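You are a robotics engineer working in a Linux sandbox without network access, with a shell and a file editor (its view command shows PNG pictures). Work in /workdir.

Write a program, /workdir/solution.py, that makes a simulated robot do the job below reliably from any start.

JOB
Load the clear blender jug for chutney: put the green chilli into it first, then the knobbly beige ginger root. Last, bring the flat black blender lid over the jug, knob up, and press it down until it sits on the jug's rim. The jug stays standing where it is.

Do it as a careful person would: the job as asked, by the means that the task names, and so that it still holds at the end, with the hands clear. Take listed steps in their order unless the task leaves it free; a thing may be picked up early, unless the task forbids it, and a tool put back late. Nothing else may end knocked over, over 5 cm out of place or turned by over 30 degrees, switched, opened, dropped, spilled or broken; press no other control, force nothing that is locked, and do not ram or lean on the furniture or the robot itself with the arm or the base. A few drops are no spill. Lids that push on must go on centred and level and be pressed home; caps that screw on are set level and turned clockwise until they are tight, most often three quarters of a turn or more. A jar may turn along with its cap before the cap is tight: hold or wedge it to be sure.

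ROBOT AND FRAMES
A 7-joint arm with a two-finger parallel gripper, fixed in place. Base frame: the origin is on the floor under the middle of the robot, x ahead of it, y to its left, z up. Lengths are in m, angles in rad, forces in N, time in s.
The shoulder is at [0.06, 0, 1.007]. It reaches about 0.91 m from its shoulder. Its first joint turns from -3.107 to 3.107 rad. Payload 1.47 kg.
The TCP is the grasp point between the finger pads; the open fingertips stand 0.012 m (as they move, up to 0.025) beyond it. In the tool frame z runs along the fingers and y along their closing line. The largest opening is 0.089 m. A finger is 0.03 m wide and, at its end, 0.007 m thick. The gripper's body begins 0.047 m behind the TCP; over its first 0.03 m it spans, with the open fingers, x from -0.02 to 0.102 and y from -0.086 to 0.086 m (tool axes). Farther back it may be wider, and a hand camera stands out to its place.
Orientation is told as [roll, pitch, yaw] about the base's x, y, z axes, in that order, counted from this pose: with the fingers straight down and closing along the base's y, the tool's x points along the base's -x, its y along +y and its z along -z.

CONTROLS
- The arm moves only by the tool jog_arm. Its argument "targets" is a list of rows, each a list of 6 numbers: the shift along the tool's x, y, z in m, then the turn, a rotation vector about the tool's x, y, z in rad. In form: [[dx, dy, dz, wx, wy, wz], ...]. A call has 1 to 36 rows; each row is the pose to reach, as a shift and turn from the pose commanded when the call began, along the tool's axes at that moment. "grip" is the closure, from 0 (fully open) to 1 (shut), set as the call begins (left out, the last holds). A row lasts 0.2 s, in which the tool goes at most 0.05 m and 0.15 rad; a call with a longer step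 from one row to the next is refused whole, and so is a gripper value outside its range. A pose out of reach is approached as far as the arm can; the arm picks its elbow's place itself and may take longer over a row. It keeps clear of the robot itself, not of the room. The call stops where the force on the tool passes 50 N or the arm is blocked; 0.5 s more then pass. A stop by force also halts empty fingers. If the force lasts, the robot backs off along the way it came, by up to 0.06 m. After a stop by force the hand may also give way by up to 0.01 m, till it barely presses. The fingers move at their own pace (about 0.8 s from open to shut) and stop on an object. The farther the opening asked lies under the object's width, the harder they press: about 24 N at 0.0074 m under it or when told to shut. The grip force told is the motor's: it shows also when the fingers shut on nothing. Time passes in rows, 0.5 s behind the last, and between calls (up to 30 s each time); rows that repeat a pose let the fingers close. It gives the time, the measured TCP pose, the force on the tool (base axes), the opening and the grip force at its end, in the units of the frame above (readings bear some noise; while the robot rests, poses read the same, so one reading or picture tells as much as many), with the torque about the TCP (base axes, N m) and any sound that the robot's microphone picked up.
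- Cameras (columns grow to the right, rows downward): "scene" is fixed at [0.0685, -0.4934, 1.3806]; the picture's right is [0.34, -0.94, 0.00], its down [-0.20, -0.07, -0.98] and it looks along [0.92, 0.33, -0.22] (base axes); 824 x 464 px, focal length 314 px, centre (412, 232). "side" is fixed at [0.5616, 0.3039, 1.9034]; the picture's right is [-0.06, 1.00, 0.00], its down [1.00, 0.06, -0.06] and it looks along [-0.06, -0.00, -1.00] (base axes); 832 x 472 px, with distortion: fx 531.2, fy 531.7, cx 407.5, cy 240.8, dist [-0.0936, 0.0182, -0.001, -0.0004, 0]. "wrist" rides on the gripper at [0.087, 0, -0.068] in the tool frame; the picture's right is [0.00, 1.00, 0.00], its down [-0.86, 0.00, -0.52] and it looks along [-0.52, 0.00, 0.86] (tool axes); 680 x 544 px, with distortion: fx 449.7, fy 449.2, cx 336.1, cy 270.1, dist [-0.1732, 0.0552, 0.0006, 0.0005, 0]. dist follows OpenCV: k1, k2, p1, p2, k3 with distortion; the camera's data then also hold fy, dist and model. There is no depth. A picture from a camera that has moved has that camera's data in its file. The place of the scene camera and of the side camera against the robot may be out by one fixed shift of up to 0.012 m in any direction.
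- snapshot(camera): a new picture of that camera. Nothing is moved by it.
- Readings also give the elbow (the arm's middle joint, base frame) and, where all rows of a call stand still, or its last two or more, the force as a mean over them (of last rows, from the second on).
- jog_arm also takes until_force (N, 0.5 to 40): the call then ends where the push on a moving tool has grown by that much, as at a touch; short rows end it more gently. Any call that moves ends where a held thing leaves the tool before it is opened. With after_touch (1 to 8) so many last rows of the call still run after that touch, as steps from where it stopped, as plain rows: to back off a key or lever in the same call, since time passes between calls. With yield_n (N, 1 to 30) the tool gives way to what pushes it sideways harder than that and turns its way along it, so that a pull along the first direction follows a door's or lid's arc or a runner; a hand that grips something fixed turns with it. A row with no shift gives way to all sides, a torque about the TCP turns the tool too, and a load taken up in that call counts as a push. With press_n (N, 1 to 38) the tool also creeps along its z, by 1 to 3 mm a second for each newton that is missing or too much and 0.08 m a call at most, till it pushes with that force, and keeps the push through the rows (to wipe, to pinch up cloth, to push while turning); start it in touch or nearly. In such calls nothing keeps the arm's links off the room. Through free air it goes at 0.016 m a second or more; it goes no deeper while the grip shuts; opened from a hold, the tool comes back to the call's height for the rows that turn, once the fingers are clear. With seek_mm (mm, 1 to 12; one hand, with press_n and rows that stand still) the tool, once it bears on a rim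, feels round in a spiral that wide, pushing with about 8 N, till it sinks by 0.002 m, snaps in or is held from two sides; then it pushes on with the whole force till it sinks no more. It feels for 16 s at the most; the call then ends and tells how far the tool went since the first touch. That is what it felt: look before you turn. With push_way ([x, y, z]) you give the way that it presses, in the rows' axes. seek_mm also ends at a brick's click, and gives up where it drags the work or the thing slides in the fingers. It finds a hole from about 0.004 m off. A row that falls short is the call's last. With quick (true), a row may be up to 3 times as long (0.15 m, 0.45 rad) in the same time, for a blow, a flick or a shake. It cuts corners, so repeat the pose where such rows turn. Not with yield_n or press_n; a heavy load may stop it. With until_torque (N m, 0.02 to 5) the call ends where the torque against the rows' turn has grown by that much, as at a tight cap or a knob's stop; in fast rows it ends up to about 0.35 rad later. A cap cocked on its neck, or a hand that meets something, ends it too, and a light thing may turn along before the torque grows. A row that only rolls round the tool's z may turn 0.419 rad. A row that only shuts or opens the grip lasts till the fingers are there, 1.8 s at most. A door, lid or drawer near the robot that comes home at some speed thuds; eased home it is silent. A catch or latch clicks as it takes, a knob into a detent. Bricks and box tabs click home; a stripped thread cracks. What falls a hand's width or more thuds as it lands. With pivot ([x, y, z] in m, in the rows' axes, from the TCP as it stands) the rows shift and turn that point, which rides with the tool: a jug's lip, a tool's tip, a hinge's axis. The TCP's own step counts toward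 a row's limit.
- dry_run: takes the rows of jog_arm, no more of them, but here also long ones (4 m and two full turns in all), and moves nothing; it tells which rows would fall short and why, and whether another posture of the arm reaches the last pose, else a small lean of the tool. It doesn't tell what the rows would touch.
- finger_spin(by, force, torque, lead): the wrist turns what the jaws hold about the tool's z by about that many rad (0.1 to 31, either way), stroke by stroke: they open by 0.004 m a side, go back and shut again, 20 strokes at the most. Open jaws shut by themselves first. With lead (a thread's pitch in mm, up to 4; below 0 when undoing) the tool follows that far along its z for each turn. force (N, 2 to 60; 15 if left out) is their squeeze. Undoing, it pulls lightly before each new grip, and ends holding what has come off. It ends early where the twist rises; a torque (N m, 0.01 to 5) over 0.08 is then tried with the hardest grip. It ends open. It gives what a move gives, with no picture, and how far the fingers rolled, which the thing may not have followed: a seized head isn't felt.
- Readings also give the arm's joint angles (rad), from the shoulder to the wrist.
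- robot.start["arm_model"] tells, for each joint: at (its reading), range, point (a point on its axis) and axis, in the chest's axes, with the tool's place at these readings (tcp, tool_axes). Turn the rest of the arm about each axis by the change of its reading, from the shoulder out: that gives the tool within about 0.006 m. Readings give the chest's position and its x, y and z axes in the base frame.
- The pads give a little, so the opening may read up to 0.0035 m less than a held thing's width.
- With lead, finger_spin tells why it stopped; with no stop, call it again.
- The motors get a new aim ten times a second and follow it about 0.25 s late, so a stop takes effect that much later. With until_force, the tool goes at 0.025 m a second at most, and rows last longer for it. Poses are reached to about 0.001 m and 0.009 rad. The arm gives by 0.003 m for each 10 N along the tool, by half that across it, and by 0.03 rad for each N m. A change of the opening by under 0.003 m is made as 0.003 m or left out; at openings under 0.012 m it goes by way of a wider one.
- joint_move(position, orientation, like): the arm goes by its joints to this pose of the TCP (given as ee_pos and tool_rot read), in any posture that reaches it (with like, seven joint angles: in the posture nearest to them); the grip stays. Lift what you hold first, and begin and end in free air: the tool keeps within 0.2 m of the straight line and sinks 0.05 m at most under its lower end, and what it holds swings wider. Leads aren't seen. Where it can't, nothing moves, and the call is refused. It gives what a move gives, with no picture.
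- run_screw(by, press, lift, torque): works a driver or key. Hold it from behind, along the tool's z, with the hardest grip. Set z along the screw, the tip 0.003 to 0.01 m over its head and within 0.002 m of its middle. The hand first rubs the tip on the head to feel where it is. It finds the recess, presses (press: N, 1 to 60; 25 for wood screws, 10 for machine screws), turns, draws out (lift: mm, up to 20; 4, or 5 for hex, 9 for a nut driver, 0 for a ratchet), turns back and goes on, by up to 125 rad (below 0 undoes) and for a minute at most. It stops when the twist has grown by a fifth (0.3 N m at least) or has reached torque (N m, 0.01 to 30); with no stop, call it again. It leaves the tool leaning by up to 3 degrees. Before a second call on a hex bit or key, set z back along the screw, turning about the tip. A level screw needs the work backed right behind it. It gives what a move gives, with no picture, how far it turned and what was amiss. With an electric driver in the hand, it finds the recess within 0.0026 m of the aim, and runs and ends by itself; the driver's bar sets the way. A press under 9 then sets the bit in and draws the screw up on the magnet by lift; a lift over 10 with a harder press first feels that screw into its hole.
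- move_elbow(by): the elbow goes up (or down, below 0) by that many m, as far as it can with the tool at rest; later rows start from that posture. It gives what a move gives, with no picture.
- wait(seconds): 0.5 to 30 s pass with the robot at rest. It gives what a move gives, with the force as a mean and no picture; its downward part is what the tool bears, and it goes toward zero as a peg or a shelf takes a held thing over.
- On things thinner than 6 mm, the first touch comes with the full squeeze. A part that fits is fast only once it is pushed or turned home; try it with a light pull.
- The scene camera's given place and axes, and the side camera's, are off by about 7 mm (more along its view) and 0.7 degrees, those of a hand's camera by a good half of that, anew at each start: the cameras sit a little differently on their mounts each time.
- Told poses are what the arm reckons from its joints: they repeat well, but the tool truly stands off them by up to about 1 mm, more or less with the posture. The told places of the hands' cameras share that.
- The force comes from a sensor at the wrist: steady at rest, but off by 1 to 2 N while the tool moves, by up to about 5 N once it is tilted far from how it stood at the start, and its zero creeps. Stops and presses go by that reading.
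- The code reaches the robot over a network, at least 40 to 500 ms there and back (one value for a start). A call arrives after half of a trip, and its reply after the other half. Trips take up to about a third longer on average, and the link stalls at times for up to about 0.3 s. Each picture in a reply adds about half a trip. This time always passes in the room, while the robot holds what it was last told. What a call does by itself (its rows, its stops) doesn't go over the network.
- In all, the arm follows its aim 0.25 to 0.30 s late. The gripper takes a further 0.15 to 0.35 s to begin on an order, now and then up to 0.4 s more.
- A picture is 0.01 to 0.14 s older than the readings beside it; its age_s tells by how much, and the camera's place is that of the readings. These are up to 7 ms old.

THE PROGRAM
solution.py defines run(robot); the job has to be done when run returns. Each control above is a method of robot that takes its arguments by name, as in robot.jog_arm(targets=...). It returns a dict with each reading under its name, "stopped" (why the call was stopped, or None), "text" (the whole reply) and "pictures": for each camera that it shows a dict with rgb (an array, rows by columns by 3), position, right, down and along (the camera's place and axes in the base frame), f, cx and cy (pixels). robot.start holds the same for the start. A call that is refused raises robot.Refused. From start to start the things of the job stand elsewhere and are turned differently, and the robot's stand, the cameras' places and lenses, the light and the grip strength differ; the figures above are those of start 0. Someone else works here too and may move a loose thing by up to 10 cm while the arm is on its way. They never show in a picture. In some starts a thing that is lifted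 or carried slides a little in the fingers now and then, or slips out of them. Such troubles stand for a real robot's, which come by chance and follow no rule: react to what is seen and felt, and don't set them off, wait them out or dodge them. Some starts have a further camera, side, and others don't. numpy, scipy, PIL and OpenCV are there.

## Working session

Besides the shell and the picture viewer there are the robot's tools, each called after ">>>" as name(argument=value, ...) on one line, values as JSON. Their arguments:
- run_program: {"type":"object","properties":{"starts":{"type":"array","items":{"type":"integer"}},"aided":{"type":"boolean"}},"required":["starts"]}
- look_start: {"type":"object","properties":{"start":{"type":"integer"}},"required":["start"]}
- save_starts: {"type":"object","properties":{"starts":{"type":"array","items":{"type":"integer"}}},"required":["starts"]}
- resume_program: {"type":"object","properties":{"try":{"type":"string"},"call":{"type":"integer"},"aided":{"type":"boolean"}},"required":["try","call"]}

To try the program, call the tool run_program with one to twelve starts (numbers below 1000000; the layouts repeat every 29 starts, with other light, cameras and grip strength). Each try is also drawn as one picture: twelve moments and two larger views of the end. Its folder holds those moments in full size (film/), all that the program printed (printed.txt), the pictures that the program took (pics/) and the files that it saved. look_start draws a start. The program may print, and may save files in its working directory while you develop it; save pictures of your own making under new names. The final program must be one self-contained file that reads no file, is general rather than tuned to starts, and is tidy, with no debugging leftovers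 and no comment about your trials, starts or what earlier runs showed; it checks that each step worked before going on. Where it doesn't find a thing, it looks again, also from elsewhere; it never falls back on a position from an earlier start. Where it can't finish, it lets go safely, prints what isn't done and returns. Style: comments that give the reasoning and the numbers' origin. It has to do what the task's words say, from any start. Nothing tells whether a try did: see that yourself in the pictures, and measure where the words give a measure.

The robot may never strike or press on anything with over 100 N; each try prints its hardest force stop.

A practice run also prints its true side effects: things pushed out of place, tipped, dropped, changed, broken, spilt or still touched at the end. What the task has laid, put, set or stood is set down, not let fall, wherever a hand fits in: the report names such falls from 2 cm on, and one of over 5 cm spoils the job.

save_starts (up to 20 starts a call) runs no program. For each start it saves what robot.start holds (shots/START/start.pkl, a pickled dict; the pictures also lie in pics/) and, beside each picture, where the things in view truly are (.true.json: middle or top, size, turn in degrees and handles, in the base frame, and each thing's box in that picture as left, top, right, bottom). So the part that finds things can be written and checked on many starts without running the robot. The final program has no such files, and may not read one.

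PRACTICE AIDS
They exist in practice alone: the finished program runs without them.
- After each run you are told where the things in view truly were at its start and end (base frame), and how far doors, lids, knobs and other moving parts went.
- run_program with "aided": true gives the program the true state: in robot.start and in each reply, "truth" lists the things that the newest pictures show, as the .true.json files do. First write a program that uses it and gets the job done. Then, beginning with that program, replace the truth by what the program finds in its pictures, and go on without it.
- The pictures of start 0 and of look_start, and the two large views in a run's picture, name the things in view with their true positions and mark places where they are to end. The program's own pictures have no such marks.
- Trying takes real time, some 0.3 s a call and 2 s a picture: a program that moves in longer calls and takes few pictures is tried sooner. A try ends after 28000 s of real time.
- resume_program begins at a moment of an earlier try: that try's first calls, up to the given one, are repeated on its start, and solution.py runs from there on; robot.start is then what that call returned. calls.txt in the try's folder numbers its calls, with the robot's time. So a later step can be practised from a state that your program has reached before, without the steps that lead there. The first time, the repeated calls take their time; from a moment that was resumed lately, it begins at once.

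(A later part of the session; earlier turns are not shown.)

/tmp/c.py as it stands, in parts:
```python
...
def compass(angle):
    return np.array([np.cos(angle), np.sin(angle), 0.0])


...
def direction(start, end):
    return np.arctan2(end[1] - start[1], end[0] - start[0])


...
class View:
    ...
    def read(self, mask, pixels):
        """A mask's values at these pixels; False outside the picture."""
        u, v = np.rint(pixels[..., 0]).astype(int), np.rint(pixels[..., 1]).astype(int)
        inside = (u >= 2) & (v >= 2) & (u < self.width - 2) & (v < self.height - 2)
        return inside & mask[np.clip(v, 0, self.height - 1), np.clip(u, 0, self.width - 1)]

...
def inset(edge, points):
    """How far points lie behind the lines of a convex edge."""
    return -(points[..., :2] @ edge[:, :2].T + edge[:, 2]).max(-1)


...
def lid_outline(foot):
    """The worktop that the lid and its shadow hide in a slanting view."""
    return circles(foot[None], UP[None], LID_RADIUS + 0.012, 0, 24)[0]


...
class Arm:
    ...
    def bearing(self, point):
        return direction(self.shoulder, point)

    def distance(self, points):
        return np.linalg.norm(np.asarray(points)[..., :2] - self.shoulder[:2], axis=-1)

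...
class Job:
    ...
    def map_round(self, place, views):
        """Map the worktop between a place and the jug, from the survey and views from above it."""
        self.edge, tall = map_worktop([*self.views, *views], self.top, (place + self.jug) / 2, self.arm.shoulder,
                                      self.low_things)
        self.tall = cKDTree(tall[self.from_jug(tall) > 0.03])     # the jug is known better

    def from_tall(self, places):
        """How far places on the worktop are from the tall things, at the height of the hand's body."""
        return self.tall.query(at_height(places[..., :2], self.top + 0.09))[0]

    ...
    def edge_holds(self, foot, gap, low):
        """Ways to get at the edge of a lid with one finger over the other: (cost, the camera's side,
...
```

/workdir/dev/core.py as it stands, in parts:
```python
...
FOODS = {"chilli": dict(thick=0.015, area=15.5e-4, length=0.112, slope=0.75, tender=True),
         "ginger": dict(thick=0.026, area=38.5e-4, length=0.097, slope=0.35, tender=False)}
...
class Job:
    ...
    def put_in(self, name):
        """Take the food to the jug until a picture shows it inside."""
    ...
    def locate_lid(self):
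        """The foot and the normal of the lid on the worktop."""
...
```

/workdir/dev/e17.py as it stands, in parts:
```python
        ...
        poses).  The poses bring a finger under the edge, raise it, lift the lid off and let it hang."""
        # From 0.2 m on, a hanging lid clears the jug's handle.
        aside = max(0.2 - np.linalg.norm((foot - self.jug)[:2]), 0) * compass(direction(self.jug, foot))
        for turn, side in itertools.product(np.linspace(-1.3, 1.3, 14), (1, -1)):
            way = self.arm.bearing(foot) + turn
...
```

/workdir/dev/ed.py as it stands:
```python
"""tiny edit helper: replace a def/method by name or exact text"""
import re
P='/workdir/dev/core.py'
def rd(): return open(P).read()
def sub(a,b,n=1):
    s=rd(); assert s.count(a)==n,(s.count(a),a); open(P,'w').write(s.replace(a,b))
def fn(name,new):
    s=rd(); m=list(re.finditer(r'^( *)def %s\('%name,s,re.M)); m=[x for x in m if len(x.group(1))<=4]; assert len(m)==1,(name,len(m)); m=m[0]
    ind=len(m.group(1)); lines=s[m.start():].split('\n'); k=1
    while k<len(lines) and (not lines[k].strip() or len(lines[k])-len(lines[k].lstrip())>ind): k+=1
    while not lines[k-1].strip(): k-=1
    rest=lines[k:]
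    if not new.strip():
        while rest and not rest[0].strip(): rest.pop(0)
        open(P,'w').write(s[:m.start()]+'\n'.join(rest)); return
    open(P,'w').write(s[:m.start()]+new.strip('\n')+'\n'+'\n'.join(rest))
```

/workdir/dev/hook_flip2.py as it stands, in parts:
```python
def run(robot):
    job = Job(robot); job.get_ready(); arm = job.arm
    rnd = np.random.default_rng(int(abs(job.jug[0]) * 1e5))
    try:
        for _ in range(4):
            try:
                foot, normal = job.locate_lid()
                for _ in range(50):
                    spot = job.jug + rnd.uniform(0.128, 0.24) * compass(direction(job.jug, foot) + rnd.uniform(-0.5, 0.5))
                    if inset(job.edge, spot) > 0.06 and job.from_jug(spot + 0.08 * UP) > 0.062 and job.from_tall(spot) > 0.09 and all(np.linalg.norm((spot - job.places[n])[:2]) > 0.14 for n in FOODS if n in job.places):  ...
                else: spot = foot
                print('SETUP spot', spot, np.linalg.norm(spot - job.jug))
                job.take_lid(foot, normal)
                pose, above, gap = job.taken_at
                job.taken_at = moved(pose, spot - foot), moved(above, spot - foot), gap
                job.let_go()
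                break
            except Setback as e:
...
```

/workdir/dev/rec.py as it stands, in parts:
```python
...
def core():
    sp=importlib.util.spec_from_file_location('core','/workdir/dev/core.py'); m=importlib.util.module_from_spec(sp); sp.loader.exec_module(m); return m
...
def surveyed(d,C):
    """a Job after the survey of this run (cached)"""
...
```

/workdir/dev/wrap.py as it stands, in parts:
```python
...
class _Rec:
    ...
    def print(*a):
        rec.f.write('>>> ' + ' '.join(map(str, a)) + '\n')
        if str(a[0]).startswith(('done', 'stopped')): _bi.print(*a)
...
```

```bash
cd /workdir && for s in 130 134 136; do echo == $s; grep -n 'dry_' runs/068_start$s/log.txt | cut -c1-170 | tail -4; done; echo; sed -n '22,36p' runs/068_start134/log.txt | sed 's/ .*lid\[/ lid[/' | cut -c1-170; echo; grep -n 'snap\|>>>' runs/068_start136/log.txt | sed 's/snap .*lid\[/lid[/' | cut -c1-90 | tail -22; python3 - <<'E'
from PIL import Image
import glob
ims=[]
for s in (130,134,136):
    fs=sorted(glob.glob(f'/workdir/runs/068_start{s}/pics/*_wrist.png'),key=lambda f:int(f.split('/')[-1].split('_')[0]))
    ims.append(Image.open(fs[-1]).convert('RGB').point(lambda v:int(255*(v/255)**0.7)).resize((544,435)))
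M=Image.new('RGB',(544*3,435))
for i,im in enumerate(ims): M.paste(im,(544*i,0))
M.save('/workdir/v/mm.png')
E
```

```text
== 130
22:21 dry_ {'targets': 4} every row is in reach 
== 134
22:21 dry_ {'targets': 4} every row is in reach 
39:36 dry_ {'targets': 4} every row is in reach 
== 136
22:21 dry_ {'targets': 4} every row is in reach 
42:41 dry_ {'targets': 36} every row is in reach 
58:56 dry_ {'targets': 36} every row is in reach 
75:72 dry_ {'targets': 36} every row is in reach 

21 dry_ {'targets': 4} every row is in reach 
22 jog_ {'targets': 1,'grip': 0.2359550561797752} 48.5 [0.6852,0.111,1.1005] [-0.002,0.485,-2.964] F[0.0,0.5,-0.1] gap 0.0681 q[0.2,0.2,0.0,1.6,0.0,0.9,-0.0]   
23 jog_ {'targets': 7} 50.5 [0.7299,0.1184,0.901] [0.0,0.2,-2.969] F[0.0,0.4,0.0] gap 0.0681 q[0.2,0.6,0.0,1.4,-0.0,0.9,0.0]   
24 lid[0.73,0.119,0.819]/-51.0/0
25 jog_ {'targets': 2} 51.6 [0.7284,0.118,0.8694] [0.0,0.2,-2.969] F[0.2,0.4,0.0] gap 0.0681 q[0.2,0.7,0.0,1.4,-0.0,0.8,0.0]   
26 jog_ {'targets': 9,'until_force': 3.5} 54.0 [0.7291,0.118,0.8519] [0.0,0.201,-2.96] F[-0.4,0.5,-0.2] gap 0.0681 q[0.2,0.7,0.0,1.5,-0.0,0.8,-0.0]   
27 jog_ {'targets': 1,'grip': 1.0} 55.8 [0.7294,0.118,0.8524] [0.0,0.201,-2.96] F[0.0,0.4,0.2] gap 0.0 q[0.2,0.7,0.0,1.5,-0.0,0.8,-0.0]   
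28 jog_ {'targets': 1,'grip': 0.2359550561797752} 57.4 [0.7294,0.118,0.8523] [0.0,0.201,-2.96] F[-0.1,0.5,0.0] gap 0.0676 q[0.2,0.7,0.0,1.5,-0.0,0.8,-0.0]   
29 jog_ {'targets': 3} 58.6 [0.7297,0.1192,0.9024] [0.0,0.201,-2.969] F[0.0,0.3,-0.5] gap 0.0676 q[0.2,0.6,0.0,1.4,-0.0,0.9,0.0]   
>>> SETUP the fingers didn't close on the lid's knob
30 wait {'seconds': 1.0} 60.2 [0.7297,0.1192,0.9022] [0.0,0.201,-2.969] F[0.1,0.3,-0.2] gap 0.0676 q[0.2,0.6,0.0,1.4,-0.0,0.9,0.0]   
31 jog_ {'targets': 7} 62.2 [0.6849,0.111,1.1004] [0.004,0.482,-2.967] F[-0.1,0.2,-0.1] gap 0.0676 q[0.2,0.2,0.0,1.6,-0.0,0.9,0.0]   
32 jog_ {'targets': 1,'grip': 0.0} 63.6 [0.6847,0.111,1.1003] [0.004,0.482,-2.969] F[0.1,0.4,-0.1] gap 0.0883 q[0.2,0.2,0.0,1.6,-0.0,0.9,0.0]   
33 lid[0.777,0.061,0.819]/-49.0/0
34 jog_ {'targets': 3} 65.2 [0.7321,0.0565,1.0994] [-0.003,0.478,-3.055] F[-0.1,0.7,-0.3] gap 0.0883 q[0.1,0.3,-0.0,1.4,0.0,0.9,-0.0]   

20:20 lid[0.676,-0.028,0.819]/46.0/0
21:>>> SETUP spot [0.68081238 0.18374337 0.80072224] 0.2029937014913379
25:24 lid[0.676,-0.028,0.819]/46.0/0
29:28 lid[0.676,-0.028,0.819]/46.0/0
39:38 lid[0.682,0.184,0.825]/45.0/5
41:40 lid[0.682,0.184,0.825]/45.0/5
47:46 lid[0.685,0.187,0.825]/45.0/5
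50:>>> SETUP the fingers didn't close on the upturned lid's edge
55:53 lid[0.685,0.187,0.825]/45.0/5
57:55 lid[0.685,0.187,0.825]/45.0/5
64:62 lid[0.691,0.192,0.825]/45.0/5
67:>>> SETUP the fingers didn't close on the upturned lid's edge
72:69 lid[0.691,0.192,0.825]/45.0/5
74:71 lid[0.691,0.192,0.825]/45.0/5
82:79 lid[0.704,0.223,0.854]/39.0/19
85:82 lid[0.708,0.215,0.879]/78.0/149
87:84 lid[0.712,0.217,0.86]/77.0/153
89:86 lid[0.71,0.215,0.856]/77.0/156
91:88 lid[0.712,0.218,0.823]/74.0/172
93:>>> SETUP over
97:93 lid[0.712,0.218,0.823]/74.0/172
100:>>> stopped the lid lies upside down where the hand can't turn it over
```

View /workdir/v/mm.png

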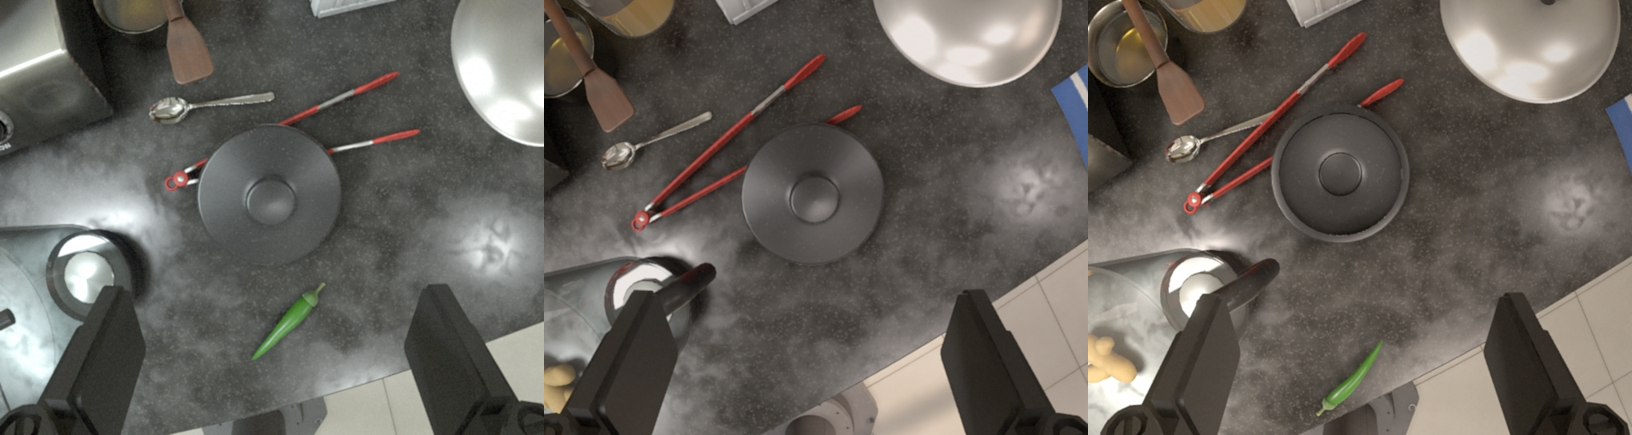

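```bash
cd /workdir && python3 - <<'E'
s=open('dev/e17.py').read()
s=s.replace('''        # From 0.2 m on, a hanging lid clears the jug's handle.
        aside = max(0.2 - np.linalg.norm((foot - self.jug)[:2]), 0) * compass(direction(self.jug, foot))
''','''        # It hangs where upright fingers reach so high, and far enough from the jug to clear its handle.
        spot = foot - max(self.arm.distance(foot) - 0.6, 0) * compass(self.arm.bearing(foot))
        aside = spot - foot + max(0.2 - np.linalg.norm((spot - self.jug)[:2]), 0) * compass(direction(self.jug, spot))
''')
open('dev/e17.py','w').write(s)
E
cd dev && python3 e17.py && cat > t33.py <<'E'
from rec import *
import time,itertools
from multiprocessing import Pool
def one(d):
    C=core(); r,job=surveyed(d,C); lid=job.places.pop('lid'); job.low_things=[C.lid_outline(lid)]
    job.map_round(lid,[]); out=[]
    for rad,a in itertools.product((0.13,0.17,0.22),(-0.6,-0.2,0.2,0.6)):
        foot=job.jug+rad*C.compass(C.direction(job.jug,lid)+a)
        if C.inset(job.edge,foot)<0.03 or job.from_tall(foot)<0.07: continue
        low=C.cKDTree(np.zeros((0,3)))
        t=list(job.edge_holds(foot,0.06,low)); l=list(job.edge_holds(foot,0.03,low))
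        c=min([x[0]+y[0] for x in t for y in l if x[1]!=y[1]],default=np.inf)
        out.append('%.2f/%+.1f d%.2f:%s'%(rad,a,job.arm.distance(foot),'%.1f'%c if c<99 else '--(%d,%d)'%(sum(x[1]==1 for x in t),sum(x[1]==-1 for x in t))))
    return d,out
with Pool(6) as p:
    for d,o in p.map(one,['068_start%d'%s for s in (130,132,133,134,135,136)]): print(d,*o,sep='  ')
E
nproc; time python3 t33.py
```

```text
2
068_start130  0.13/-0.6 d0.53:3.4  0.13/-0.2 d0.57:3.7  0.13/+0.2 d0.62:2.4  0.17/-0.6 d0.50:2.3  0.17/-0.2 d0.55:3.7  0.17/+0.2 d0.62:2.6  0.17/+0.6 d0.69:2.6  0.22/-0.6 d0.46:1.2  0.22/-0.2 d0.54:2.2  0.22/+0.2 d0.63:1.9  0.22/+0.6 d0.71:2.8
068_start132  0.13/-0.6 d0.51:5.2  0.13/-0.2 d0.56:3.7  0.17/-0.6 d0.49:5.2  0.17/-0.2 d0.56:3.7  0.17/+0.2 d0.62:2.6  0.22/-0.6 d0.47:5.8  0.22/-0.2 d0.56:3.7  0.22/+0.2 d0.64:2.8  0.22/+0.6 d0.71:2.6
068_start133  0.13/-0.6 d0.54:5.2  0.13/-0.2 d0.58:2.9  0.13/+0.2 d0.63:2.4  0.17/-0.6 d0.51:5.2  0.17/-0.2 d0.57:3.7  0.17/+0.2 d0.63:2.6  0.22/-0.6 d0.48:5.4  0.22/-0.2 d0.56:3.7  0.22/+0.2 d0.64:2.6  0.22/+0.6 d0.72:2.7
068_start134  0.13/-0.6 d0.57:3.5  0.13/-0.2 d0.62:2.4  0.17/-0.6 d0.56:3.7  0.17/-0.2 d0.63:2.6  0.17/+0.2 d0.69:2.6  0.22/-0.6 d0.54:1.7  0.22/-0.2 d0.63:1.9  0.22/+0.2 d0.71:2.8
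068_start135  0.13/-0.6 d0.40:8.3  0.13/-0.2 d0.45:6.7  0.13/+0.2 d0.50:5.2  0.13/+0.6 d0.55:6.4  0.17/-0.2 d0.45:6.7  0.17/+0.2 d0.51:5.2  0.17/+0.6 d0.57:3.7  0.22/-0.2 d0.45:6.7  0.22/+0.2 d0.53:4.3  0.22/+0.6 d0.60:2.8
068_start136  0.13/-0.6 d0.49:5.2  0.13/-0.2 d0.54:3.8  0.13/+0.2 d0.59:2.7  0.17/-0.6 d0.47:6.2  0.17/-0.2 d0.53:4.5  0.17/+0.2 d0.60:2.6  0.22/-0.2 d0.53:4.8  0.22/+0.2 d0.61:2.8  0.22/+0.6 d0.69:2.6
real	1m24.531s
user	2m38.904s
sys	0m7.924s
```

```bash
cd /workdir && python3 - <<'E'
s=open('dev/hook_flip2.py').read()
s=s.replace("    try:\n        for _ in range(4):\n            try:\n                foot, normal = job.locate_lid()\n                for _ in range(50)","    try:\n        for n in FOODS: job.put_in(n)\n        for _ in range(4):\n            try:\n                foot, normal = job.locate_lid()\n                for _ in range(200)",1)
s=s.replace("rnd.uniform(0.128, 0.24)","rnd.uniform(0.128, 0.21)").replace("if inset(job.edge, spot) > 0.06 and","if 0.05 < inset(job.edge, spot) < 0.17 and")
open('dev/hook_flip2.py','w').write(s)
E
cat dev/core.py dev/hook_flip2.py dev/wrap.py > solution.py
```

```text
(no output)
```

>>> run_program(starts=[130,134,136,137,138,139,142,143], aided=true)

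```text
start 130: the program ran to its end; ended at 715 s after 461 calls; force stops 0; side effects: none; picture: runs/069_start130/film.png
truly, at the start (base frame, m): chilli middle [0.544, 0.245, 0.81], turned -13.0 degrees; blender jug middle [0.467, 0.476, 0.903], turned 144.0 degrees; ginger root middle [0.169, 0.521, 0.814], turned -45.0 degrees; blender lid middle [0.67, 0.074, 0.819], turned 41.0 degrees
truly, at the end (base frame, m): chilli middle [0.505, 0.459, 0.852], turned 35.0 degrees; blender jug middle [0.466, 0.481, 0.903], turned 150.0 degrees; ginger root middle [0.483, 0.472, 0.849], turned -164.0 degrees; blender lid middle [0.488, 0.465, 1.012], turned 153.0 degrees; right burner knob middle [0.574, 0.611, 0.881], turned to 0.0 degrees (shut 0.0, open 170.0); tongs middle [0.738, 0.35, 0.815], turned -41.0 degrees; oil spoon middle [0.718, 0.435, 0.807], turned 127.0 degrees
truly, parts that move: right burner knob turns from 0 (shut) to 170 (open) degrees: 0 at the start, 0 to 0 on the way, 0 at the end; right pot cupboard door turns from 0 (shut) to 108 (open) degrees: 0 at the start, 0 to 0 on the way, 0 at the end; middle burner knob turns from 0 (shut) to 170 (open) degrees: 0 at the start, 0 to 0 on the way, 0 at the end; left burner knob turns from 0 (shut) to 170 (open) degrees: 0 at the start, 0 to 0 on the way, 0 at the end; left pot cupboard door turns from 0 (shut) to 108 (open) degrees: 0 at the start, 0 to 0 on the way, 0 at the end; top right drawers drawer slides from 0 (shut) to 475 (open) mm: 0 at the start, 0 to 0 on the way, 0 at the end; spice rack drawer slides from 0 (shut) to 70 (open) mm: 0 at the start, 0 to 0 on the way, 0 at the end
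done

start 134: the program ran to its end; ended at 320 s after 167 calls; force stops 0; side effects: none; picture: runs/069_start134/film.png
truly, at the start (base frame, m): chilli middle [0.404, 0.336, 0.81], turned -14.0 degrees; blender jug middle [0.626, 0.308, 0.903], turned -45.0 degrees; ginger root middle [0.465, 0.436, 0.814], turned -119.0 degrees; blender lid middle [0.73, 0.119, 0.819], turned -51.0 degrees
truly, at the end (base frame, m): chilli middle [0.627, 0.328, 0.853], turned 70.0 degrees; blender jug middle [0.626, 0.309, 0.903], turned -44.0 degrees; ginger root middle [0.602, 0.339, 0.85], turned -146.0 degrees; blender lid middle [0.608, 0.327, 1.012], turned -71.0 degrees; tongs middle [0.806, 0.276, 0.815], turned -42.0 degrees; oil spoon middle [0.788, 0.364, 0.807], turned 127.0 degrees; right burner knob middle [0.645, 0.54, 0.881], turned to 0.0 degrees (shut 0.0, open 170.0)
truly, parts that move: right burner knob turns from 0 (shut) to 170 (open) degrees: 0 at the start, 0 to 0 on the way, 0 at the end; middle burner knob turns from 0 (shut) to 170 (open) degrees: 0 at the start, 0 to 0 on the way, 0 at the end; left pot cupboard door turns from 0 (shut) to 108 (open) degrees: 0 at the start, 0 to 0 on the way, 0 at the end; top right drawers drawer slides from 0 (shut) to 475 (open) mm: 0 at the start, 0 to 0 on the way, 0 at the end; spice rack drawer slides from 0 (shut) to 70 (open) mm: 0 at the start, 0 to 0 on the way, 0 at the end; right pot cupboard door turns from 0 (shut) to 108 (open) degrees: 0 at the start, 0 to 0 on the way, 0 at the end
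done

start 136: the program ran to its end; ended at 432 s after 183 calls; force stops 0; side effects: none; picture: runs/069_start136/film.png
truly, at the start (base frame, m): chilli middle [0.486, 0.14, 0.81], turned 158.0 degrees; blender jug middle [0.555, 0.308, 0.903], turned -45.0 degrees; ginger root middle [0.407, 0.441, 0.814], turned 72.0 degrees; blender lid middle [0.676, -0.028, 0.819], turned 46.0 degrees
truly, at the end (base frame, m): chilli middle [0.547, 0.333, 0.851], turned -158.0 degrees; blender jug middle [0.558, 0.313, 0.903], turned -39.0 degrees; ginger root middle [0.522, 0.336, 0.853], turned 52.0 degrees; blender lid middle [0.538, 0.328, 1.012], turned -134.0 degrees; tongs middle [0.748, 0.286, 0.815], turned -44.0 degrees; oil spoon middle [0.718, 0.364, 0.807], turned 127.0 degrees; right burner knob middle [0.574, 0.54, 0.881], turned to 0.0 degrees (shut 0.0, open 170.0)
truly, parts that move: right burner knob turns from 0 (shut) to 170 (open) degrees: 0 at the start, 0 to 0 on the way, 0 at the end; middle burner knob turns from 0 (shut) to 170 (open) degrees: 0 at the start, 0 to 0 on the way, 0 at the end; right pot cupboard door turns from 0 (shut) to 108 (open) degrees: 0 at the start, 0 to 0 on the way, 0 at the end; left pot cupboard door turns from 0 (shut) to 108 (open) degrees: 0 at the start, 0 to 0 on the way, 0 at the end; top right drawers drawer slides from 0 (shut) to 475 (open) mm: 0 at the start, 0 to 0 on the way, 0 at the end; second right drawers drawer slides from 0 (shut) to 475 (open) mm: 0 at the start, 0 to 0 on the way, 0 at the end; spice rack drawer slides from 0 (shut) to 70 (open) mm: 0 at the start, 0 to 0 on the way, 0 at the end
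done

start 137: the program ran to its end; ended at 352 s after 165 calls; force stops 0; side effects: none; picture: runs/069_start137/film.png
truly, at the start (base frame, m): chilli middle [0.418, 0.294, 0.81], turned -86.0 degrees; blender jug middle [0.424, 0.475, 0.903], turned 134.0 degrees; ginger root middle [0.238, 0.467, 0.814], turned -18.0 degrees; blender lid middle [0.679, 0.102, 0.819], turned -86.0 degrees
truly, at the end (base frame, m): chilli middle [0.446, 0.466, 0.852], turned 32.0 degrees; blender jug middle [0.424, 0.475, 0.903], turned 134.0 degrees; ginger root middle [0.447, 0.443, 0.85], turned 18.0 degrees; blender lid middle [0.441, 0.458, 1.012], turned -129.0 degrees; right burner knob middle [0.61, 0.575, 0.881], turned to 0.0 degrees (shut 0.0, open 170.0)
truly, parts that move: right burner knob turns from 0 (shut) to 170 (open) degrees: 0 at the start, 0 to 0 on the way, 0 at the end; middle burner knob turns from 0 (shut) to 170 (open) degrees: 0 at the start, 0 to 0 on the way, 0 at the end; left pot cupboard door turns from 0 (shut) to 108 (open) degrees: 0 at the start, 0 to 0 on the way, 0 at the end; right pot cupboard door turns from 0 (shut) to 108 (open) degrees: 0 at the start, 0 to 0 on the way, 0 at the end; left burner knob turns from 0 (shut) to 170 (open) degrees: 0 at the start, 0 to 0 on the way, 0 at the end; top right drawers drawer slides from 0 (shut) to 475 (open) mm: 0 at the start, 0 to 0 on the way, 0 at the end; second right drawers drawer slides from 0 (shut) to 475 (open) mm: 0 at the start, 0 to 0 on the way, 0 at the end
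done

start 138: the program ran to its end; ended at 363 s after 179 calls; force stops 0; side effects: none; picture: runs/069_start138/film.png
truly, at the start (base frame, m): chilli middle [0.462, 0.29, 0.81], turned 165.0 degrees; blender jug middle [0.555, 0.379, 0.903], turned -45.0 degrees; ginger root middle [0.3, 0.407, 0.814], turned 175.0 degrees; blender lid middle [0.668, 0.101, 0.819], turned -16.0 degrees
truly, at the end (base frame, m): chilli middle [0.55, 0.389, 0.85], turned -164.0 degrees; blender jug middle [0.555, 0.379, 0.903], turned -45.0 degrees; ginger root middle [0.532, 0.401, 0.852], turned -165.0 degrees; blender lid middle [0.536, 0.396, 1.012], turned -53.0 degrees; tongs middle [0.735, 0.347, 0.815], turned -42.0 degrees; oil spoon middle [0.718, 0.435, 0.807], turned 127.0 degrees; right burner knob middle [0.574, 0.611, 0.881], turned to 0.0 degrees (shut 0.0, open 170.0); paprika jar middle [0.944, 0.386, 1.045], turned -135.0 degrees
truly, parts that move: right burner knob turns from 0 (shut) to 170 (open) degrees: 0 at the start, 0 to 0 on the way, 0 at the end; top right drawers drawer slides from 0 (shut) to 475 (open) mm: 0 at the start, 0 to 0 on the way, 0 at the end
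done

start 139: the program ran to its end; ended at 350 s after 167 calls; force stops 0; side effects: none; picture: runs/069_start139/film.png
truly, at the start (base frame, m): chilli middle [0.53, 0.272, 0.81], turned -25.0 degrees; blender jug middle [0.388, 0.43, 0.903], turned -100.0 degrees; ginger root middle [0.165, 0.523, 0.814], turned -31.0 degrees; blender lid middle [0.687, 0.07, 0.819], turned -36.0 degrees
truly, at the end (base frame, m): chilli middle [0.401, 0.461, 0.853], turned 29.0 degrees; blender jug middle [0.388, 0.43, 0.903], turned -100.0 degrees; ginger root middle [0.382, 0.458, 0.856], turned -133.0 degrees; blender lid middle [0.391, 0.455, 1.012], turned -28.0 degrees; right burner knob middle [0.61, 0.575, 0.881], turned to 0.0 degrees (shut 0.0, open 170.0)
truly, parts that move: right burner knob turns from 0 (shut) to 170 (open) degrees: 0 at the start, 0 to 0 on the way, 0 at the end; middle burner knob turns from 0 (shut) to 170 (open) degrees: 0 at the start, 0 to 0 on the way, 0 at the end; right pot cupboard door turns from 0 (shut) to 108 (open) degrees: 0 at the start, 0 to 0 on the way, 0 at the end; left pot cupboard door turns from 0 (shut) to 108 (open) degrees: 0 at the start, 0 to 0 on the way, 0 at the end; left burner knob turns from 0 (shut) to 170 (open) degrees: 0 at the start, 0 to 0 on the way, 0 at the end; top right drawers drawer slides from 0 (shut) to 475 (open) mm: 0 at the start, 0 to 0 on the way, 0 at the end; second right drawers drawer slides from 0 (shut) to 475 (open) mm: 0 at the start, 0 to 0 on the way, 0 at the end
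done

start 142: the program ran to its end; ended at 345 s after 170 calls; force stops 0; side effects: none; picture: runs/069_start142/film.png
truly, at the start (base frame, m): chilli middle [0.372, 0.265, 0.81], turned 156.0 degrees; blender jug middle [0.519, 0.323, 0.903], turned -44.0 degrees; ginger root middle [0.228, 0.561, 0.814], turned 84.0 degrees; blender lid middle [0.678, 0.015, 0.819], turned 93.0 degrees
truly, at the end (base frame, m): chilli middle [0.508, 0.322, 0.853], turned 169.0 degrees; blender jug middle [0.52, 0.324, 0.903], turned -43.0 degrees; ginger root middle [0.499, 0.355, 0.848], turned -20.0 degrees; blender lid middle [0.503, 0.34, 1.012], turned 91.0 degrees; tongs middle [0.735, 0.276, 0.815], turned -42.0 degrees; right burner knob middle [0.574, 0.54, 0.881], turned to 0.0 degrees (shut 0.0, open 170.0); oil spoon middle [0.718, 0.364, 0.807], turned 127.0 degrees
truly, parts that move: right burner knob turns from 0 (shut) to 170 (open) degrees: 0 at the start, 0 to 0 on the way, 0 at the end; middle burner knob turns from 0 (shut) to 170 (open) degrees: 0 at the start, 0 to 0 on the way, 0 at the end; left pot cupboard door turns from 0 (shut) to 108 (open) degrees: 0 at the start, 0 to 0 on the way, 0 at the end; right pot cupboard door turns from 0 (shut) to 108 (open) degrees: 0 at the start, 0 to 0 on the way, 0 at the end; left burner knob turns from 0 (shut) to 170 (open) degrees: 0 at the start, 0 to 0 on the way, 0 at the end; top right drawers drawer slides from 0 (shut) to 475 (open) mm: 0 at the start, 0 to 0 on the way, 0 at the end; second right drawers drawer slides from 0 (shut) to 475 (open) mm: 0 at the start, 0 to 0 on the way, 0 at the end; kitchen scale tare button slides from 0 (shut) to 2 (open) mm: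 -0 at the start, -0 to -0 on the way, -0 at the end
done

start 143: the program ran to its end; ended at 318 s after 162 calls; force stops 0; side effects: none; picture: runs/069_start143/film.png
truly, at the start (base frame, m): chilli middle [0.501, 0.146, 0.81], turned -136.0 degrees; blender jug middle [0.555, 0.308, 0.903], turned -45.0 degrees; ginger root middle [0.409, 0.395, 0.814], turned 16.0 degrees; blender lid middle [0.672, 0.062, 0.819], turned 34.0 degrees
truly, at the end (base frame, m): chilli middle [0.542, 0.311, 0.852], turned 156.0 degrees; blender jug middle [0.555, 0.308, 0.903], turned -45.0 degrees; ginger root middle [0.524, 0.339, 0.849], turned 16.0 degrees; blender lid middle [0.536, 0.324, 1.012], turned 46.0 degrees; tongs middle [0.735, 0.276, 0.815], turned -42.0 degrees; oil spoon middle [0.718, 0.364, 0.807], turned 127.0 degrees; right burner knob middle [0.574, 0.54, 0.881], turned to 0.0 degrees (shut 0.0, open 170.0)
truly, parts that move: right burner knob turns from 0 (shut) to 170 (open) degrees: 0 at the start, 0 to 0 on the way, 0 at the end; middle burner knob turns from 0 (shut) to 170 (open) degrees: 0 at the start, 0 to 0 on the way, 0 at the end; right pot cupboard door turns from 0 (shut) to 108 (open) degrees: 0 at the start, 0 to 0 on the way, 0 at the end; left pot cupboard door turns from 0 (shut) to 108 (open) degrees: 0 at the start, 0 to 0 on the way, 0 at the end; top right drawers drawer slides from 0 (shut) to 475 (open) mm: 0 at the start, 0 to 0 on the way, 0 at the end; second right drawers drawer slides from 0 (shut) to 475 (open) mm: 0 at the start, 0 to 0 on the way, 0 at the end
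done
```

```bash
cd /workdir && cp dev/core_v12.py solution.py; for d in runs/069*; do echo == $d; sed -n '/SETUP spot/,$p' $d/log.txt | grep '>>>' | cut -c1-130; done
```

```text
== runs/069_start130
>>> SETUP spot [0.52949399 0.32062919 0.80068415] 0.1478071790643156
>>> SETUP the fingers didn't close on the upturned lid's edge
>>> SETUP a move was stopped: stopped in row 2: the held thing left the tool; the commanded pose is now the measured one
>>> SETUP a move was stopped: stopped in row 5: the held thing left the tool; the commanded pose is now the measured one
>>> SETUP a move was stopped: stopped in row 25: the held thing left the tool; the commanded pose is now the measured one
>>> SETUP over
>>> the lid's plug didn't go in
>>> the lid's plug didn't go in
>>> the lid's plug didn't go in
>>> the lid's plug didn't go in
>>> the lid doesn't go in
>>> the lid's plug didn't go in
>>> the lid's plug didn't go in
>>> the lid's plug didn't go in
>>> the lid's plug didn't go in
>>> the lid doesn't go in
>>> a move was stopped: stopped in row 12: the held thing left the tool; the commanded pose is now the measured one
>>> the lid's plug didn't go in
>>> the lid's plug didn't go in
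>>> the lid's plug didn't go in
>>> the lid's plug didn't go in
>>> the lid doesn't show in the fingers as it should
>>> the lid's plug didn't go in
>>> the lid's plug didn't go in
>>> the lid's plug didn't go in
>>> the lid's plug didn't go in
>>> the lid doesn't go in
>>> the lid's plug didn't go in
>>> the lid's plug didn't go in
>>> the lid's plug didn't go in
>>> the lid's plug didn't go in
>>> the lid doesn't go in
>>> the lid's plug didn't go in
>>> the lid's plug didn't go in
>>> the lid sits on the jug's rim
>>> done
== runs/069_start134
>>> SETUP spot [0.64008252 0.15787198 0.80065714] 0.17071157890297528
>>> SETUP the fingers didn't close on the upturned lid's edge
>>> SETUP over
>>> the lid lay upside down and had to be turned over
>>> the lid sits on the jug's rim
>>> done
== runs/069_start136
>>> SETUP spot [0.61045323 0.17543954 0.80067748] 0.16821100710993633
>>> SETUP a move was stopped: stopped in row 31: the held thing left the tool; the commanded pose is now the measured one
>>> SETUP over
>>> the lid lay upside down and had to be turned over
>>> the lid sits on the jug's rim
>>> done
== runs/069_start137
>>> SETUP spot [0.53600076 0.29968403 0.8010948 ] 0.18466913116581885
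>>> SETUP the fingers didn't close on the upturned lid's edge
>>> SETUP over
>>> the lid lay upside down and had to be turned over
>>> the lid sits on the jug's rim
>>> done
== runs/069_start138
>>> SETUP spot [0.59966894 0.20405593 0.8003356 ] 0.20240861129435145
>>> SETUP the fingers didn't close on the upturned lid's edge
>>> SETUP there is no clear way for the hand
>>> SETUP over
>>> the lid lay upside down and had to be turned over
>>> the lid sits on the jug's rim
>>> done
== runs/069_start139
>>> SETUP spot [0.46952903 0.30224416 0.79975548] 0.17115501209484754
>>> SETUP the lid isn't where it was
>>> SETUP spot [0.53796353 0.32866671 0.79975548] 0.19297437570496734
>>> SETUP over
>>> the lid lay upside down and had to be turned over
>>> the lid sits on the jug's rim
>>> done
== runs/069_start142
>>> SETUP spot [0.54295012 0.14601686 0.80182606] 0.1984100659771985
>>> SETUP the fingers didn't close on the upturned lid's edge
>>> SETUP the fingers didn't close on the upturned lid's edge
>>> SETUP the fingers didn't close on the upturned lid's edge
>>> SETUP the fingers didn't close on the upturned lid's edge
>>> SETUP over
>>> the lid sits on the jug's rim
>>> done
== runs/069_start143
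>>> SETUP spot [0.54476943 0.12617158 0.8005316 ] 0.20052686246976775
>>> SETUP over
>>> the lid lay upside down and had to be turned over
>>> the lid sits on the jug's rim
>>> done
```

```bash
cd /workdir && f=runs/069_start130/log.txt; sed -n '/SETUP spot/,/SETUP over/p' $f | grep 'snap\|>>>\|stopped' | sed 's/chi\[[^ ]* //; s/gin\[[^ ]* //' | cut -c1-175; echo; sed -n '/SETUP over/,$p' $f | head -48 | sed 's/chi\[[^ ]* //; s/gin\[[^ ]* //; s/q\[.*\]  *//' | cut -c1-170
```

```text
>>> SETUP spot [0.52949399 0.32062919 0.80068415] 0.1478071790643156
69 snap   jug[0.467,0.476,0.903]/144.0/0 lid[0.67,0.074,0.819]/41.0/0
73 snap   jug[0.467,0.476,0.903]/144.0/0 lid[0.67,0.074,0.819]/41.0/0
77 jog_ {'targets': 18,'until_force': 3.5} 139.6 [0.5296,0.3203,0.8524] [0.0,0.098,-3.019] F[0.4,-0.2,0.9] gap 0.0504 q[0.6,0.4,0.0,1.9,-0.1,0.8,0.5] stopped in row 18: the fo
83 snap   jug[0.467,0.476,0.903]/144.0/0 lid[0.53,0.32,0.819]/50.0/0
85 snap   jug[0.467,0.476,0.903]/144.0/0 lid[0.53,0.32,0.819]/50.0/0
93 snap   jug[0.467,0.476,0.903]/144.0/0 lid[0.535,0.345,0.819]/50.0/0
>>> SETUP the fingers didn't close on the upturned lid's edge
99 snap   jug[0.467,0.476,0.903]/144.0/0 lid[0.535,0.345,0.819]/50.0/0
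101 snap   jug[0.467,0.476,0.903]/144.0/0 lid[0.535,0.345,0.819]/50.0/0
109 snap   jug[0.467,0.479,0.903]/148.0/0 lid[0.561,0.365,0.844]/53.0/27
112 snap   jug[0.467,0.479,0.903]/148.0/0 lid[0.557,0.309,0.879]/87.0/151
113 jog_ {'targets': 29,'until_force': 3.5} 227.0 [0.5323,0.2792,0.8948] [-1.072,0.0,2.899] F[-0.1,0.2,-0.8] gap 0.0122 q[2.1,-1.1,-1.8,2.4,-0.2,0.1,0.4] stopped in row 23: th
114 snap   jug[0.466,0.48,0.903]/149.0/0 lid[0.538,0.358,0.851]/87.0/151
116 snap   jug[0.466,0.48,0.903]/149.0/0 lid[0.536,0.353,0.842]/87.0/149
117 jog_ {'targets': 13,'until_force': 3.5} 231.4 [0.5233,0.279,0.8573] [-0.939,0.007,2.897] F[-0.1,-1.1,1.4] gap 0.0302 q[2.2,-1.0,-1.9,2.4,-0.2,0.0,0.4] stopped in row 10: t
118 snap   jug[0.466,0.48,0.903]/149.0/0 lid[0.533,0.354,0.825]/84.0/167
119 jog_ {'targets': 8} 232.6 [0.5166,0.2541,0.8764] [-0.93,0.002,2.897] F[0.2,0.1,0.1] gap 0.0302 q[2.1,-0.9,-1.8,2.4,-0.2,0.1,0.4] stopped in row 2: the held thing left the 
>>> SETUP a move was stopped: stopped in row 2: the held thing left the tool; the commanded pose is now the measured one
124 snap   jug[0.466,0.48,0.903]/149.0/0 lid[0.532,0.349,0.819]/85.0/180
132 snap   jug[0.466,0.481,0.903]/150.0/0 lid[0.557,0.369,0.84]/85.0/151
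133 jog_ {'targets': 36} 266.1 [0.5458,0.2416,0.9343] [-0.91,-0.002,2.71] F[0.1,0.2,0.2] gap 0.0 q[0.6,0.1,-0.3,2.3,1.5,0.6,-0.5] stopped in row 5: the held thing left the too
>>> SETUP a move was stopped: stopped in row 5: the held thing left the tool; the commanded pose is now the measured one
138 snap   jug[0.466,0.481,0.903]/150.0/0 lid[0.567,0.3,0.819]/101.0/180
140 snap   jug[0.466,0.481,0.903]/150.0/0 lid[0.567,0.3,0.819]/101.0/180
148 snap   jug[0.466,0.481,0.903]/150.0/0 lid[0.563,0.333,0.84]/104.0/152
149 jog_ {'targets': 36} 307.7 [0.5767,0.284,0.9924] [-0.002,-0.004,-1.573] F[0.2,-0.1,0.4] gap 0.0 q[2.9,-0.6,-2.1,1.4,-0.5,1.4,-0.7] stopped in row 25: the held thing left t
>>> SETUP a move was stopped: stopped in row 25: the held thing left the tool; the commanded pose is now the measured one
>>> SETUP over

>>> SETUP over
152 jog_ {'targets': 14} 314.4 [0.5368,0.2619,1.1001] [0.003,0.485,-2.637] F[0.5,-0.2,0.0] gap 0.0598 
153 jog_ {'targets': 1,'grip': 0.0} 315.8 [0.5368,0.2619,1.1001] [0.003,0.485,-2.637] F[0.5,-0.2,0.1] gap 0.0886 
154 join  319.3 [0.5369,0.2618,1.1002] [0.002,0.482,-2.639] F[0.3,-0.3,0.0] gap 0.0886 
155 snap   jug[0.466,0.481,0.903]/150.0/0 lid[0.69,0.253,0.825]/157.0/5
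156 jog_ {'targets': 4} 321.0 [0.6492,0.2358,1.0995] [-0.004,0.487,-2.763] F[0.2,-0.7,-0.2] gap 0.0886 
157 snap   jug[0.466,0.481,0.903]/150.0/0 lid[0.69,0.253,0.825]/157.0/5
158 dry_ {'targets': 4} every row is in reach 
159 jog_ {'targets': 1,'grip': 0.2359550561797752} 324.6 [0.6491,0.236,1.0994] [-0.004,0.487,-2.765] F[0.4,-0.4,0.1] gap 0.0677 
160 jog_ {'targets': 7} 326.6 [0.6894,0.2539,0.9006] [0.002,0.096,-2.758] F[0.4,-0.3,0.2] gap 0.0677 
161 snap   jug[0.466,0.481,0.903]/150.0/0 lid[0.69,0.253,0.825]/157.0/5
162 jog_ {'targets': 2} 328.0 [0.6886,0.2525,0.8691] [0.002,0.101,-2.758] F[0.4,-0.2,0.3] gap 0.0677 
163 jog_ {'targets': 10,'until_force': 3.5} 330.7 [0.6898,0.2533,0.8516] [0.0,0.103,-2.757] F[0.8,0.3,1.8] gap 0.0677 
164 jog_ {'targets': 1,'grip': 1.0} 332.7 [0.6902,0.2521,0.8545] [-0.003,0.105,-2.763] F[0.7,-0.8,4.6] gap 0.0504 
165 snap   jug[0.466,0.481,0.903]/150.0/0 lid[0.691,0.253,0.826]/158.0/6
166 jog_ {'targets': 3} 334.5 [0.6894,0.2529,0.901] [0.0,0.101,-2.759] F[0.3,-0.4,-0.9] gap 0.0504 
167 dry_ {'targets': 8} every row is in reach 
168 jog_ {'targets': 15} 338.4 [0.4865,0.4623,1.0592] [0.012,0.026,-2.313] F[0.4,-0.3,-0.8] gap 0.0504 
169 snap   jug[0.466,0.481,0.903]/150.0/0 lid[0.486,0.461,1.03]/-177.0/1
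170 jog_ {'targets': 2} 340.1 [0.4879,0.4624,1.0573] [0.007,0.018,-2.314] F[0.4,-0.3,-0.6] gap 0.0504 
171 jog_ {'targets': 2} 341.1 [0.4867,0.4634,1.0594] [0.007,0.019,-2.323] F[0.5,-0.4,-0.5] gap 0.0504 
172 jog_ {'targets': 14,'until_force': 3.5} 342.8 [0.4873,0.4627,1.0548] [0.011,0.019,-2.32] F[0.4,-0.4,-0.6] gap 0.0504 stopped in row 5: the force on the tool changed b
>>> the lid's plug didn't go in
173 jog_ {'targets': 2} 343.8 [0.4874,0.4632,1.0723] [0.011,0.021,-2.32] F[0.4,-0.3,-0.6] gap 0.0504 
174 jog_ {'targets': 4} 345.2 [0.4127,0.3815,1.0871] [0.01,0.02,-2.311] F[0.1,-0.1,-0.6] gap 0.0504 
175 snap   jug[0.466,0.481,0.903]/150.0/0 lid[0.412,0.381,1.058]/-177.0/1
176 snap   jug[0.466,0.481,0.903]/150.0/0 lid[0.412,0.381,1.058]/-177.0/1
177 jog_ {'targets': 4} 348.0 [0.4865,0.4621,1.0564] [0.014,0.023,-2.319] F[0.4,-0.3,-1.1] gap 0.0504 
178 snap   jug[0.466,0.481,0.903]/150.0/0 lid[0.486,0.461,1.028]/-177.0/1
179 jog_ {'targets': 14,'until_force': 3.5} 350.1 [0.4863,0.4618,1.0545] [0.014,0.023,-2.319] F[0.6,-0.1,-0.2] gap 0.0504 stopped in row 5: the force on the tool changed 
>>> the lid's plug didn't go in
180 jog_ {'targets': 2} 351.1 [0.4856,0.4609,1.0704] [0.005,0.022,-2.316] F[0.3,-0.2,-0.5] gap 0.0504 
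181 jog_ {'targets': 4} 352.6 [0.4116,0.3803,1.0848] [0.01,0.021,-2.316] F[0.3,-0.2,-0.8] gap 0.0504 
182 snap   jug[0.466,0.481,0.903]/150.0/0 lid[0.411,0.379,1.055]/-177.0/1
183 snap   jug[0.466,0.481,0.903]/150.0/0 lid[0.411,0.38,1.056]/-177.0/1
184 jog_ {'targets': 4} 355.3 [0.486,0.4612,1.0559] [0.014,0.019,-2.316] F[0.4,-0.2,-0.6] gap 0.0504 
185 snap   jug[0.466,0.481,0.903]/150.0/0 lid[0.486,0.46,1.028]/-177.0/1
186 jog_ {'targets': 13,'until_force': 3.5} 357.4 [0.4857,0.4614,1.0546] [0.013,0.019,-2.316] F[0.4,-0.5,0.4] gap 0.0504 stopped in row 4: the force on the tool changed b
>>> the lid's plug didn't go in
187 jog_ {'targets': 2} 358.5 [0.4865,0.4619,1.0705] [0.014,0.021,-2.316] F[0.4,-0.4,-0.7] gap 0.0504 
188 jog_ {'targets': 4} 359.9 [0.4113,0.38,1.0846] [0.009,0.023,-2.314] F[0.4,-0.1,-0.6] gap 0.0504 
189 snap   jug[0.466,0.481,0.903]/150.0/0 lid[0.411,0.379,1.055]/-177.0/1
190 snap   jug[0.466,0.481,0.903]/150.0/0 lid[0.411,0.379,1.055]/-177.0/1
191 jog_ {'targets': 4} 362.7 [0.4856,0.4616,1.057] [0.009,0.023,-2.316] F[0.3,-0.3,-0.7] gap 0.0504 
192 snap   jug[0.466,0.481,0.903]/150.0/0 lid[0.485,0.461,1.028]/-177.0/1
193 jog_ {'targets': 14,'until_force': 3.5} 365.0 [0.4861,0.4615,1.0541] [0.009,0.021,-2.316] F[0.2,-0.2,-0.1] gap 0.0504 stopped in row 5: the force on the tool changed 
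>>> the lid's plug didn't go in
194 jog_ {'targets': 2} 366.1 [0.4853,0.4614,1.071] [0.009,0.023,-2.316] F[0.3,-0.5,-0.7] gap 0.0504 
```

```bash
cd /workdir && f=runs/069_start136/log.txt; sed -n '/SETUP spot/,/had to be turned/p' $f | grep 'snap\|>>>\|stopped' | sed 's/chi\[[^ ]* //; s/gin\[[^ ]* //' | cut -c1-175
```

```text
>>> SETUP spot [0.61045323 0.17543954 0.80067748] 0.16821100710993633
79 snap   jug[0.555,0.308,0.903]/-45.0/0 lid[0.676,-0.028,0.819]/46.0/0
83 snap   jug[0.555,0.308,0.903]/-45.0/0 lid[0.676,-0.027,0.819]/46.0/0
87 jog_ {'targets': 18,'until_force': 3.5} 195.0 [0.6113,0.1756,0.8513] [0.005,0.102,3.093] F[-0.4,-0.2,0.0] gap 0.0508 q[0.6,0.4,-0.3,1.8,0.1,0.8,0.3] stopped in row 18: the 
93 snap   jug[0.558,0.313,0.903]/-39.0/0 lid[0.611,0.175,0.819]/45.0/0
95 snap   jug[0.558,0.313,0.903]/-39.0/0 lid[0.611,0.175,0.819]/45.0/0
104 snap   jug[0.558,0.313,0.903]/-39.0/0 lid[0.639,0.204,0.843]/45.0/25
105 jog_ {'targets': 36} 241.5 [0.625,0.1479,0.9919] [0.003,0.002,3.101] F[-0.4,-0.4,-0.5] gap 0.0 q[2.8,-0.5,-2.3,1.5,-0.4,1.3,0.5] stopped in row 31: the held thing left the
>>> SETUP a move was stopped: stopped in row 31: the held thing left the tool; the commanded pose is now the measured one
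111 snap   jug[0.558,0.313,0.903]/-39.0/0 lid[0.632,0.191,0.819]/-70.0/0
113 snap   jug[0.558,0.313,0.903]/-39.0/0 lid[0.632,0.191,0.819]/-70.0/0
121 snap   jug[0.558,0.313,0.903]/-39.0/0 lid[0.651,0.215,0.843]/-68.0/26
124 snap   jug[0.558,0.313,0.903]/-39.0/0 lid[0.669,0.181,0.879]/161.0/149
126 snap   jug[0.558,0.313,0.903]/-39.0/0 lid[0.652,0.211,0.84]/161.0/151
128 snap   jug[0.558,0.313,0.903]/-39.0/0 lid[0.651,0.21,0.837]/162.0/154
130 snap   jug[0.558,0.313,0.903]/-39.0/0 lid[0.645,0.203,0.825]/164.0/167
>>> SETUP over
135 snap   jug[0.558,0.313,0.903]/-39.0/0 lid[0.648,0.207,0.819]/165.0/180
143 snap   jug[0.558,0.313,0.903]/-39.0/0 lid[0.664,0.219,0.84]/160.0/152
146 snap   jug[0.558,0.313,0.903]/-39.0/0 lid[0.668,0.183,0.891]/-75.0/29
147 jog_ {'targets': 21,'until_force': 3.5} 362.8 [0.6178,0.1688,0.8884] [-1.075,0.0,2.414] F[-1.0,-1.1,-1.3] gap 0.0248 q[2.1,-1.0,-1.9,2.4,-0.1,-0.3,0.6] stopped in row 21: 
148 snap   jug[0.558,0.313,0.903]/-39.0/0 lid[0.665,0.224,0.857]/-75.0/29
150 snap   jug[0.558,0.313,0.903]/-39.0/0 lid[0.664,0.223,0.849]/-74.0/33
152 snap   jug[0.558,0.313,0.903]/-39.0/0 lid[0.654,0.215,0.82]/-80.0/0
>>> the lid lay upside down and had to be turned over
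```

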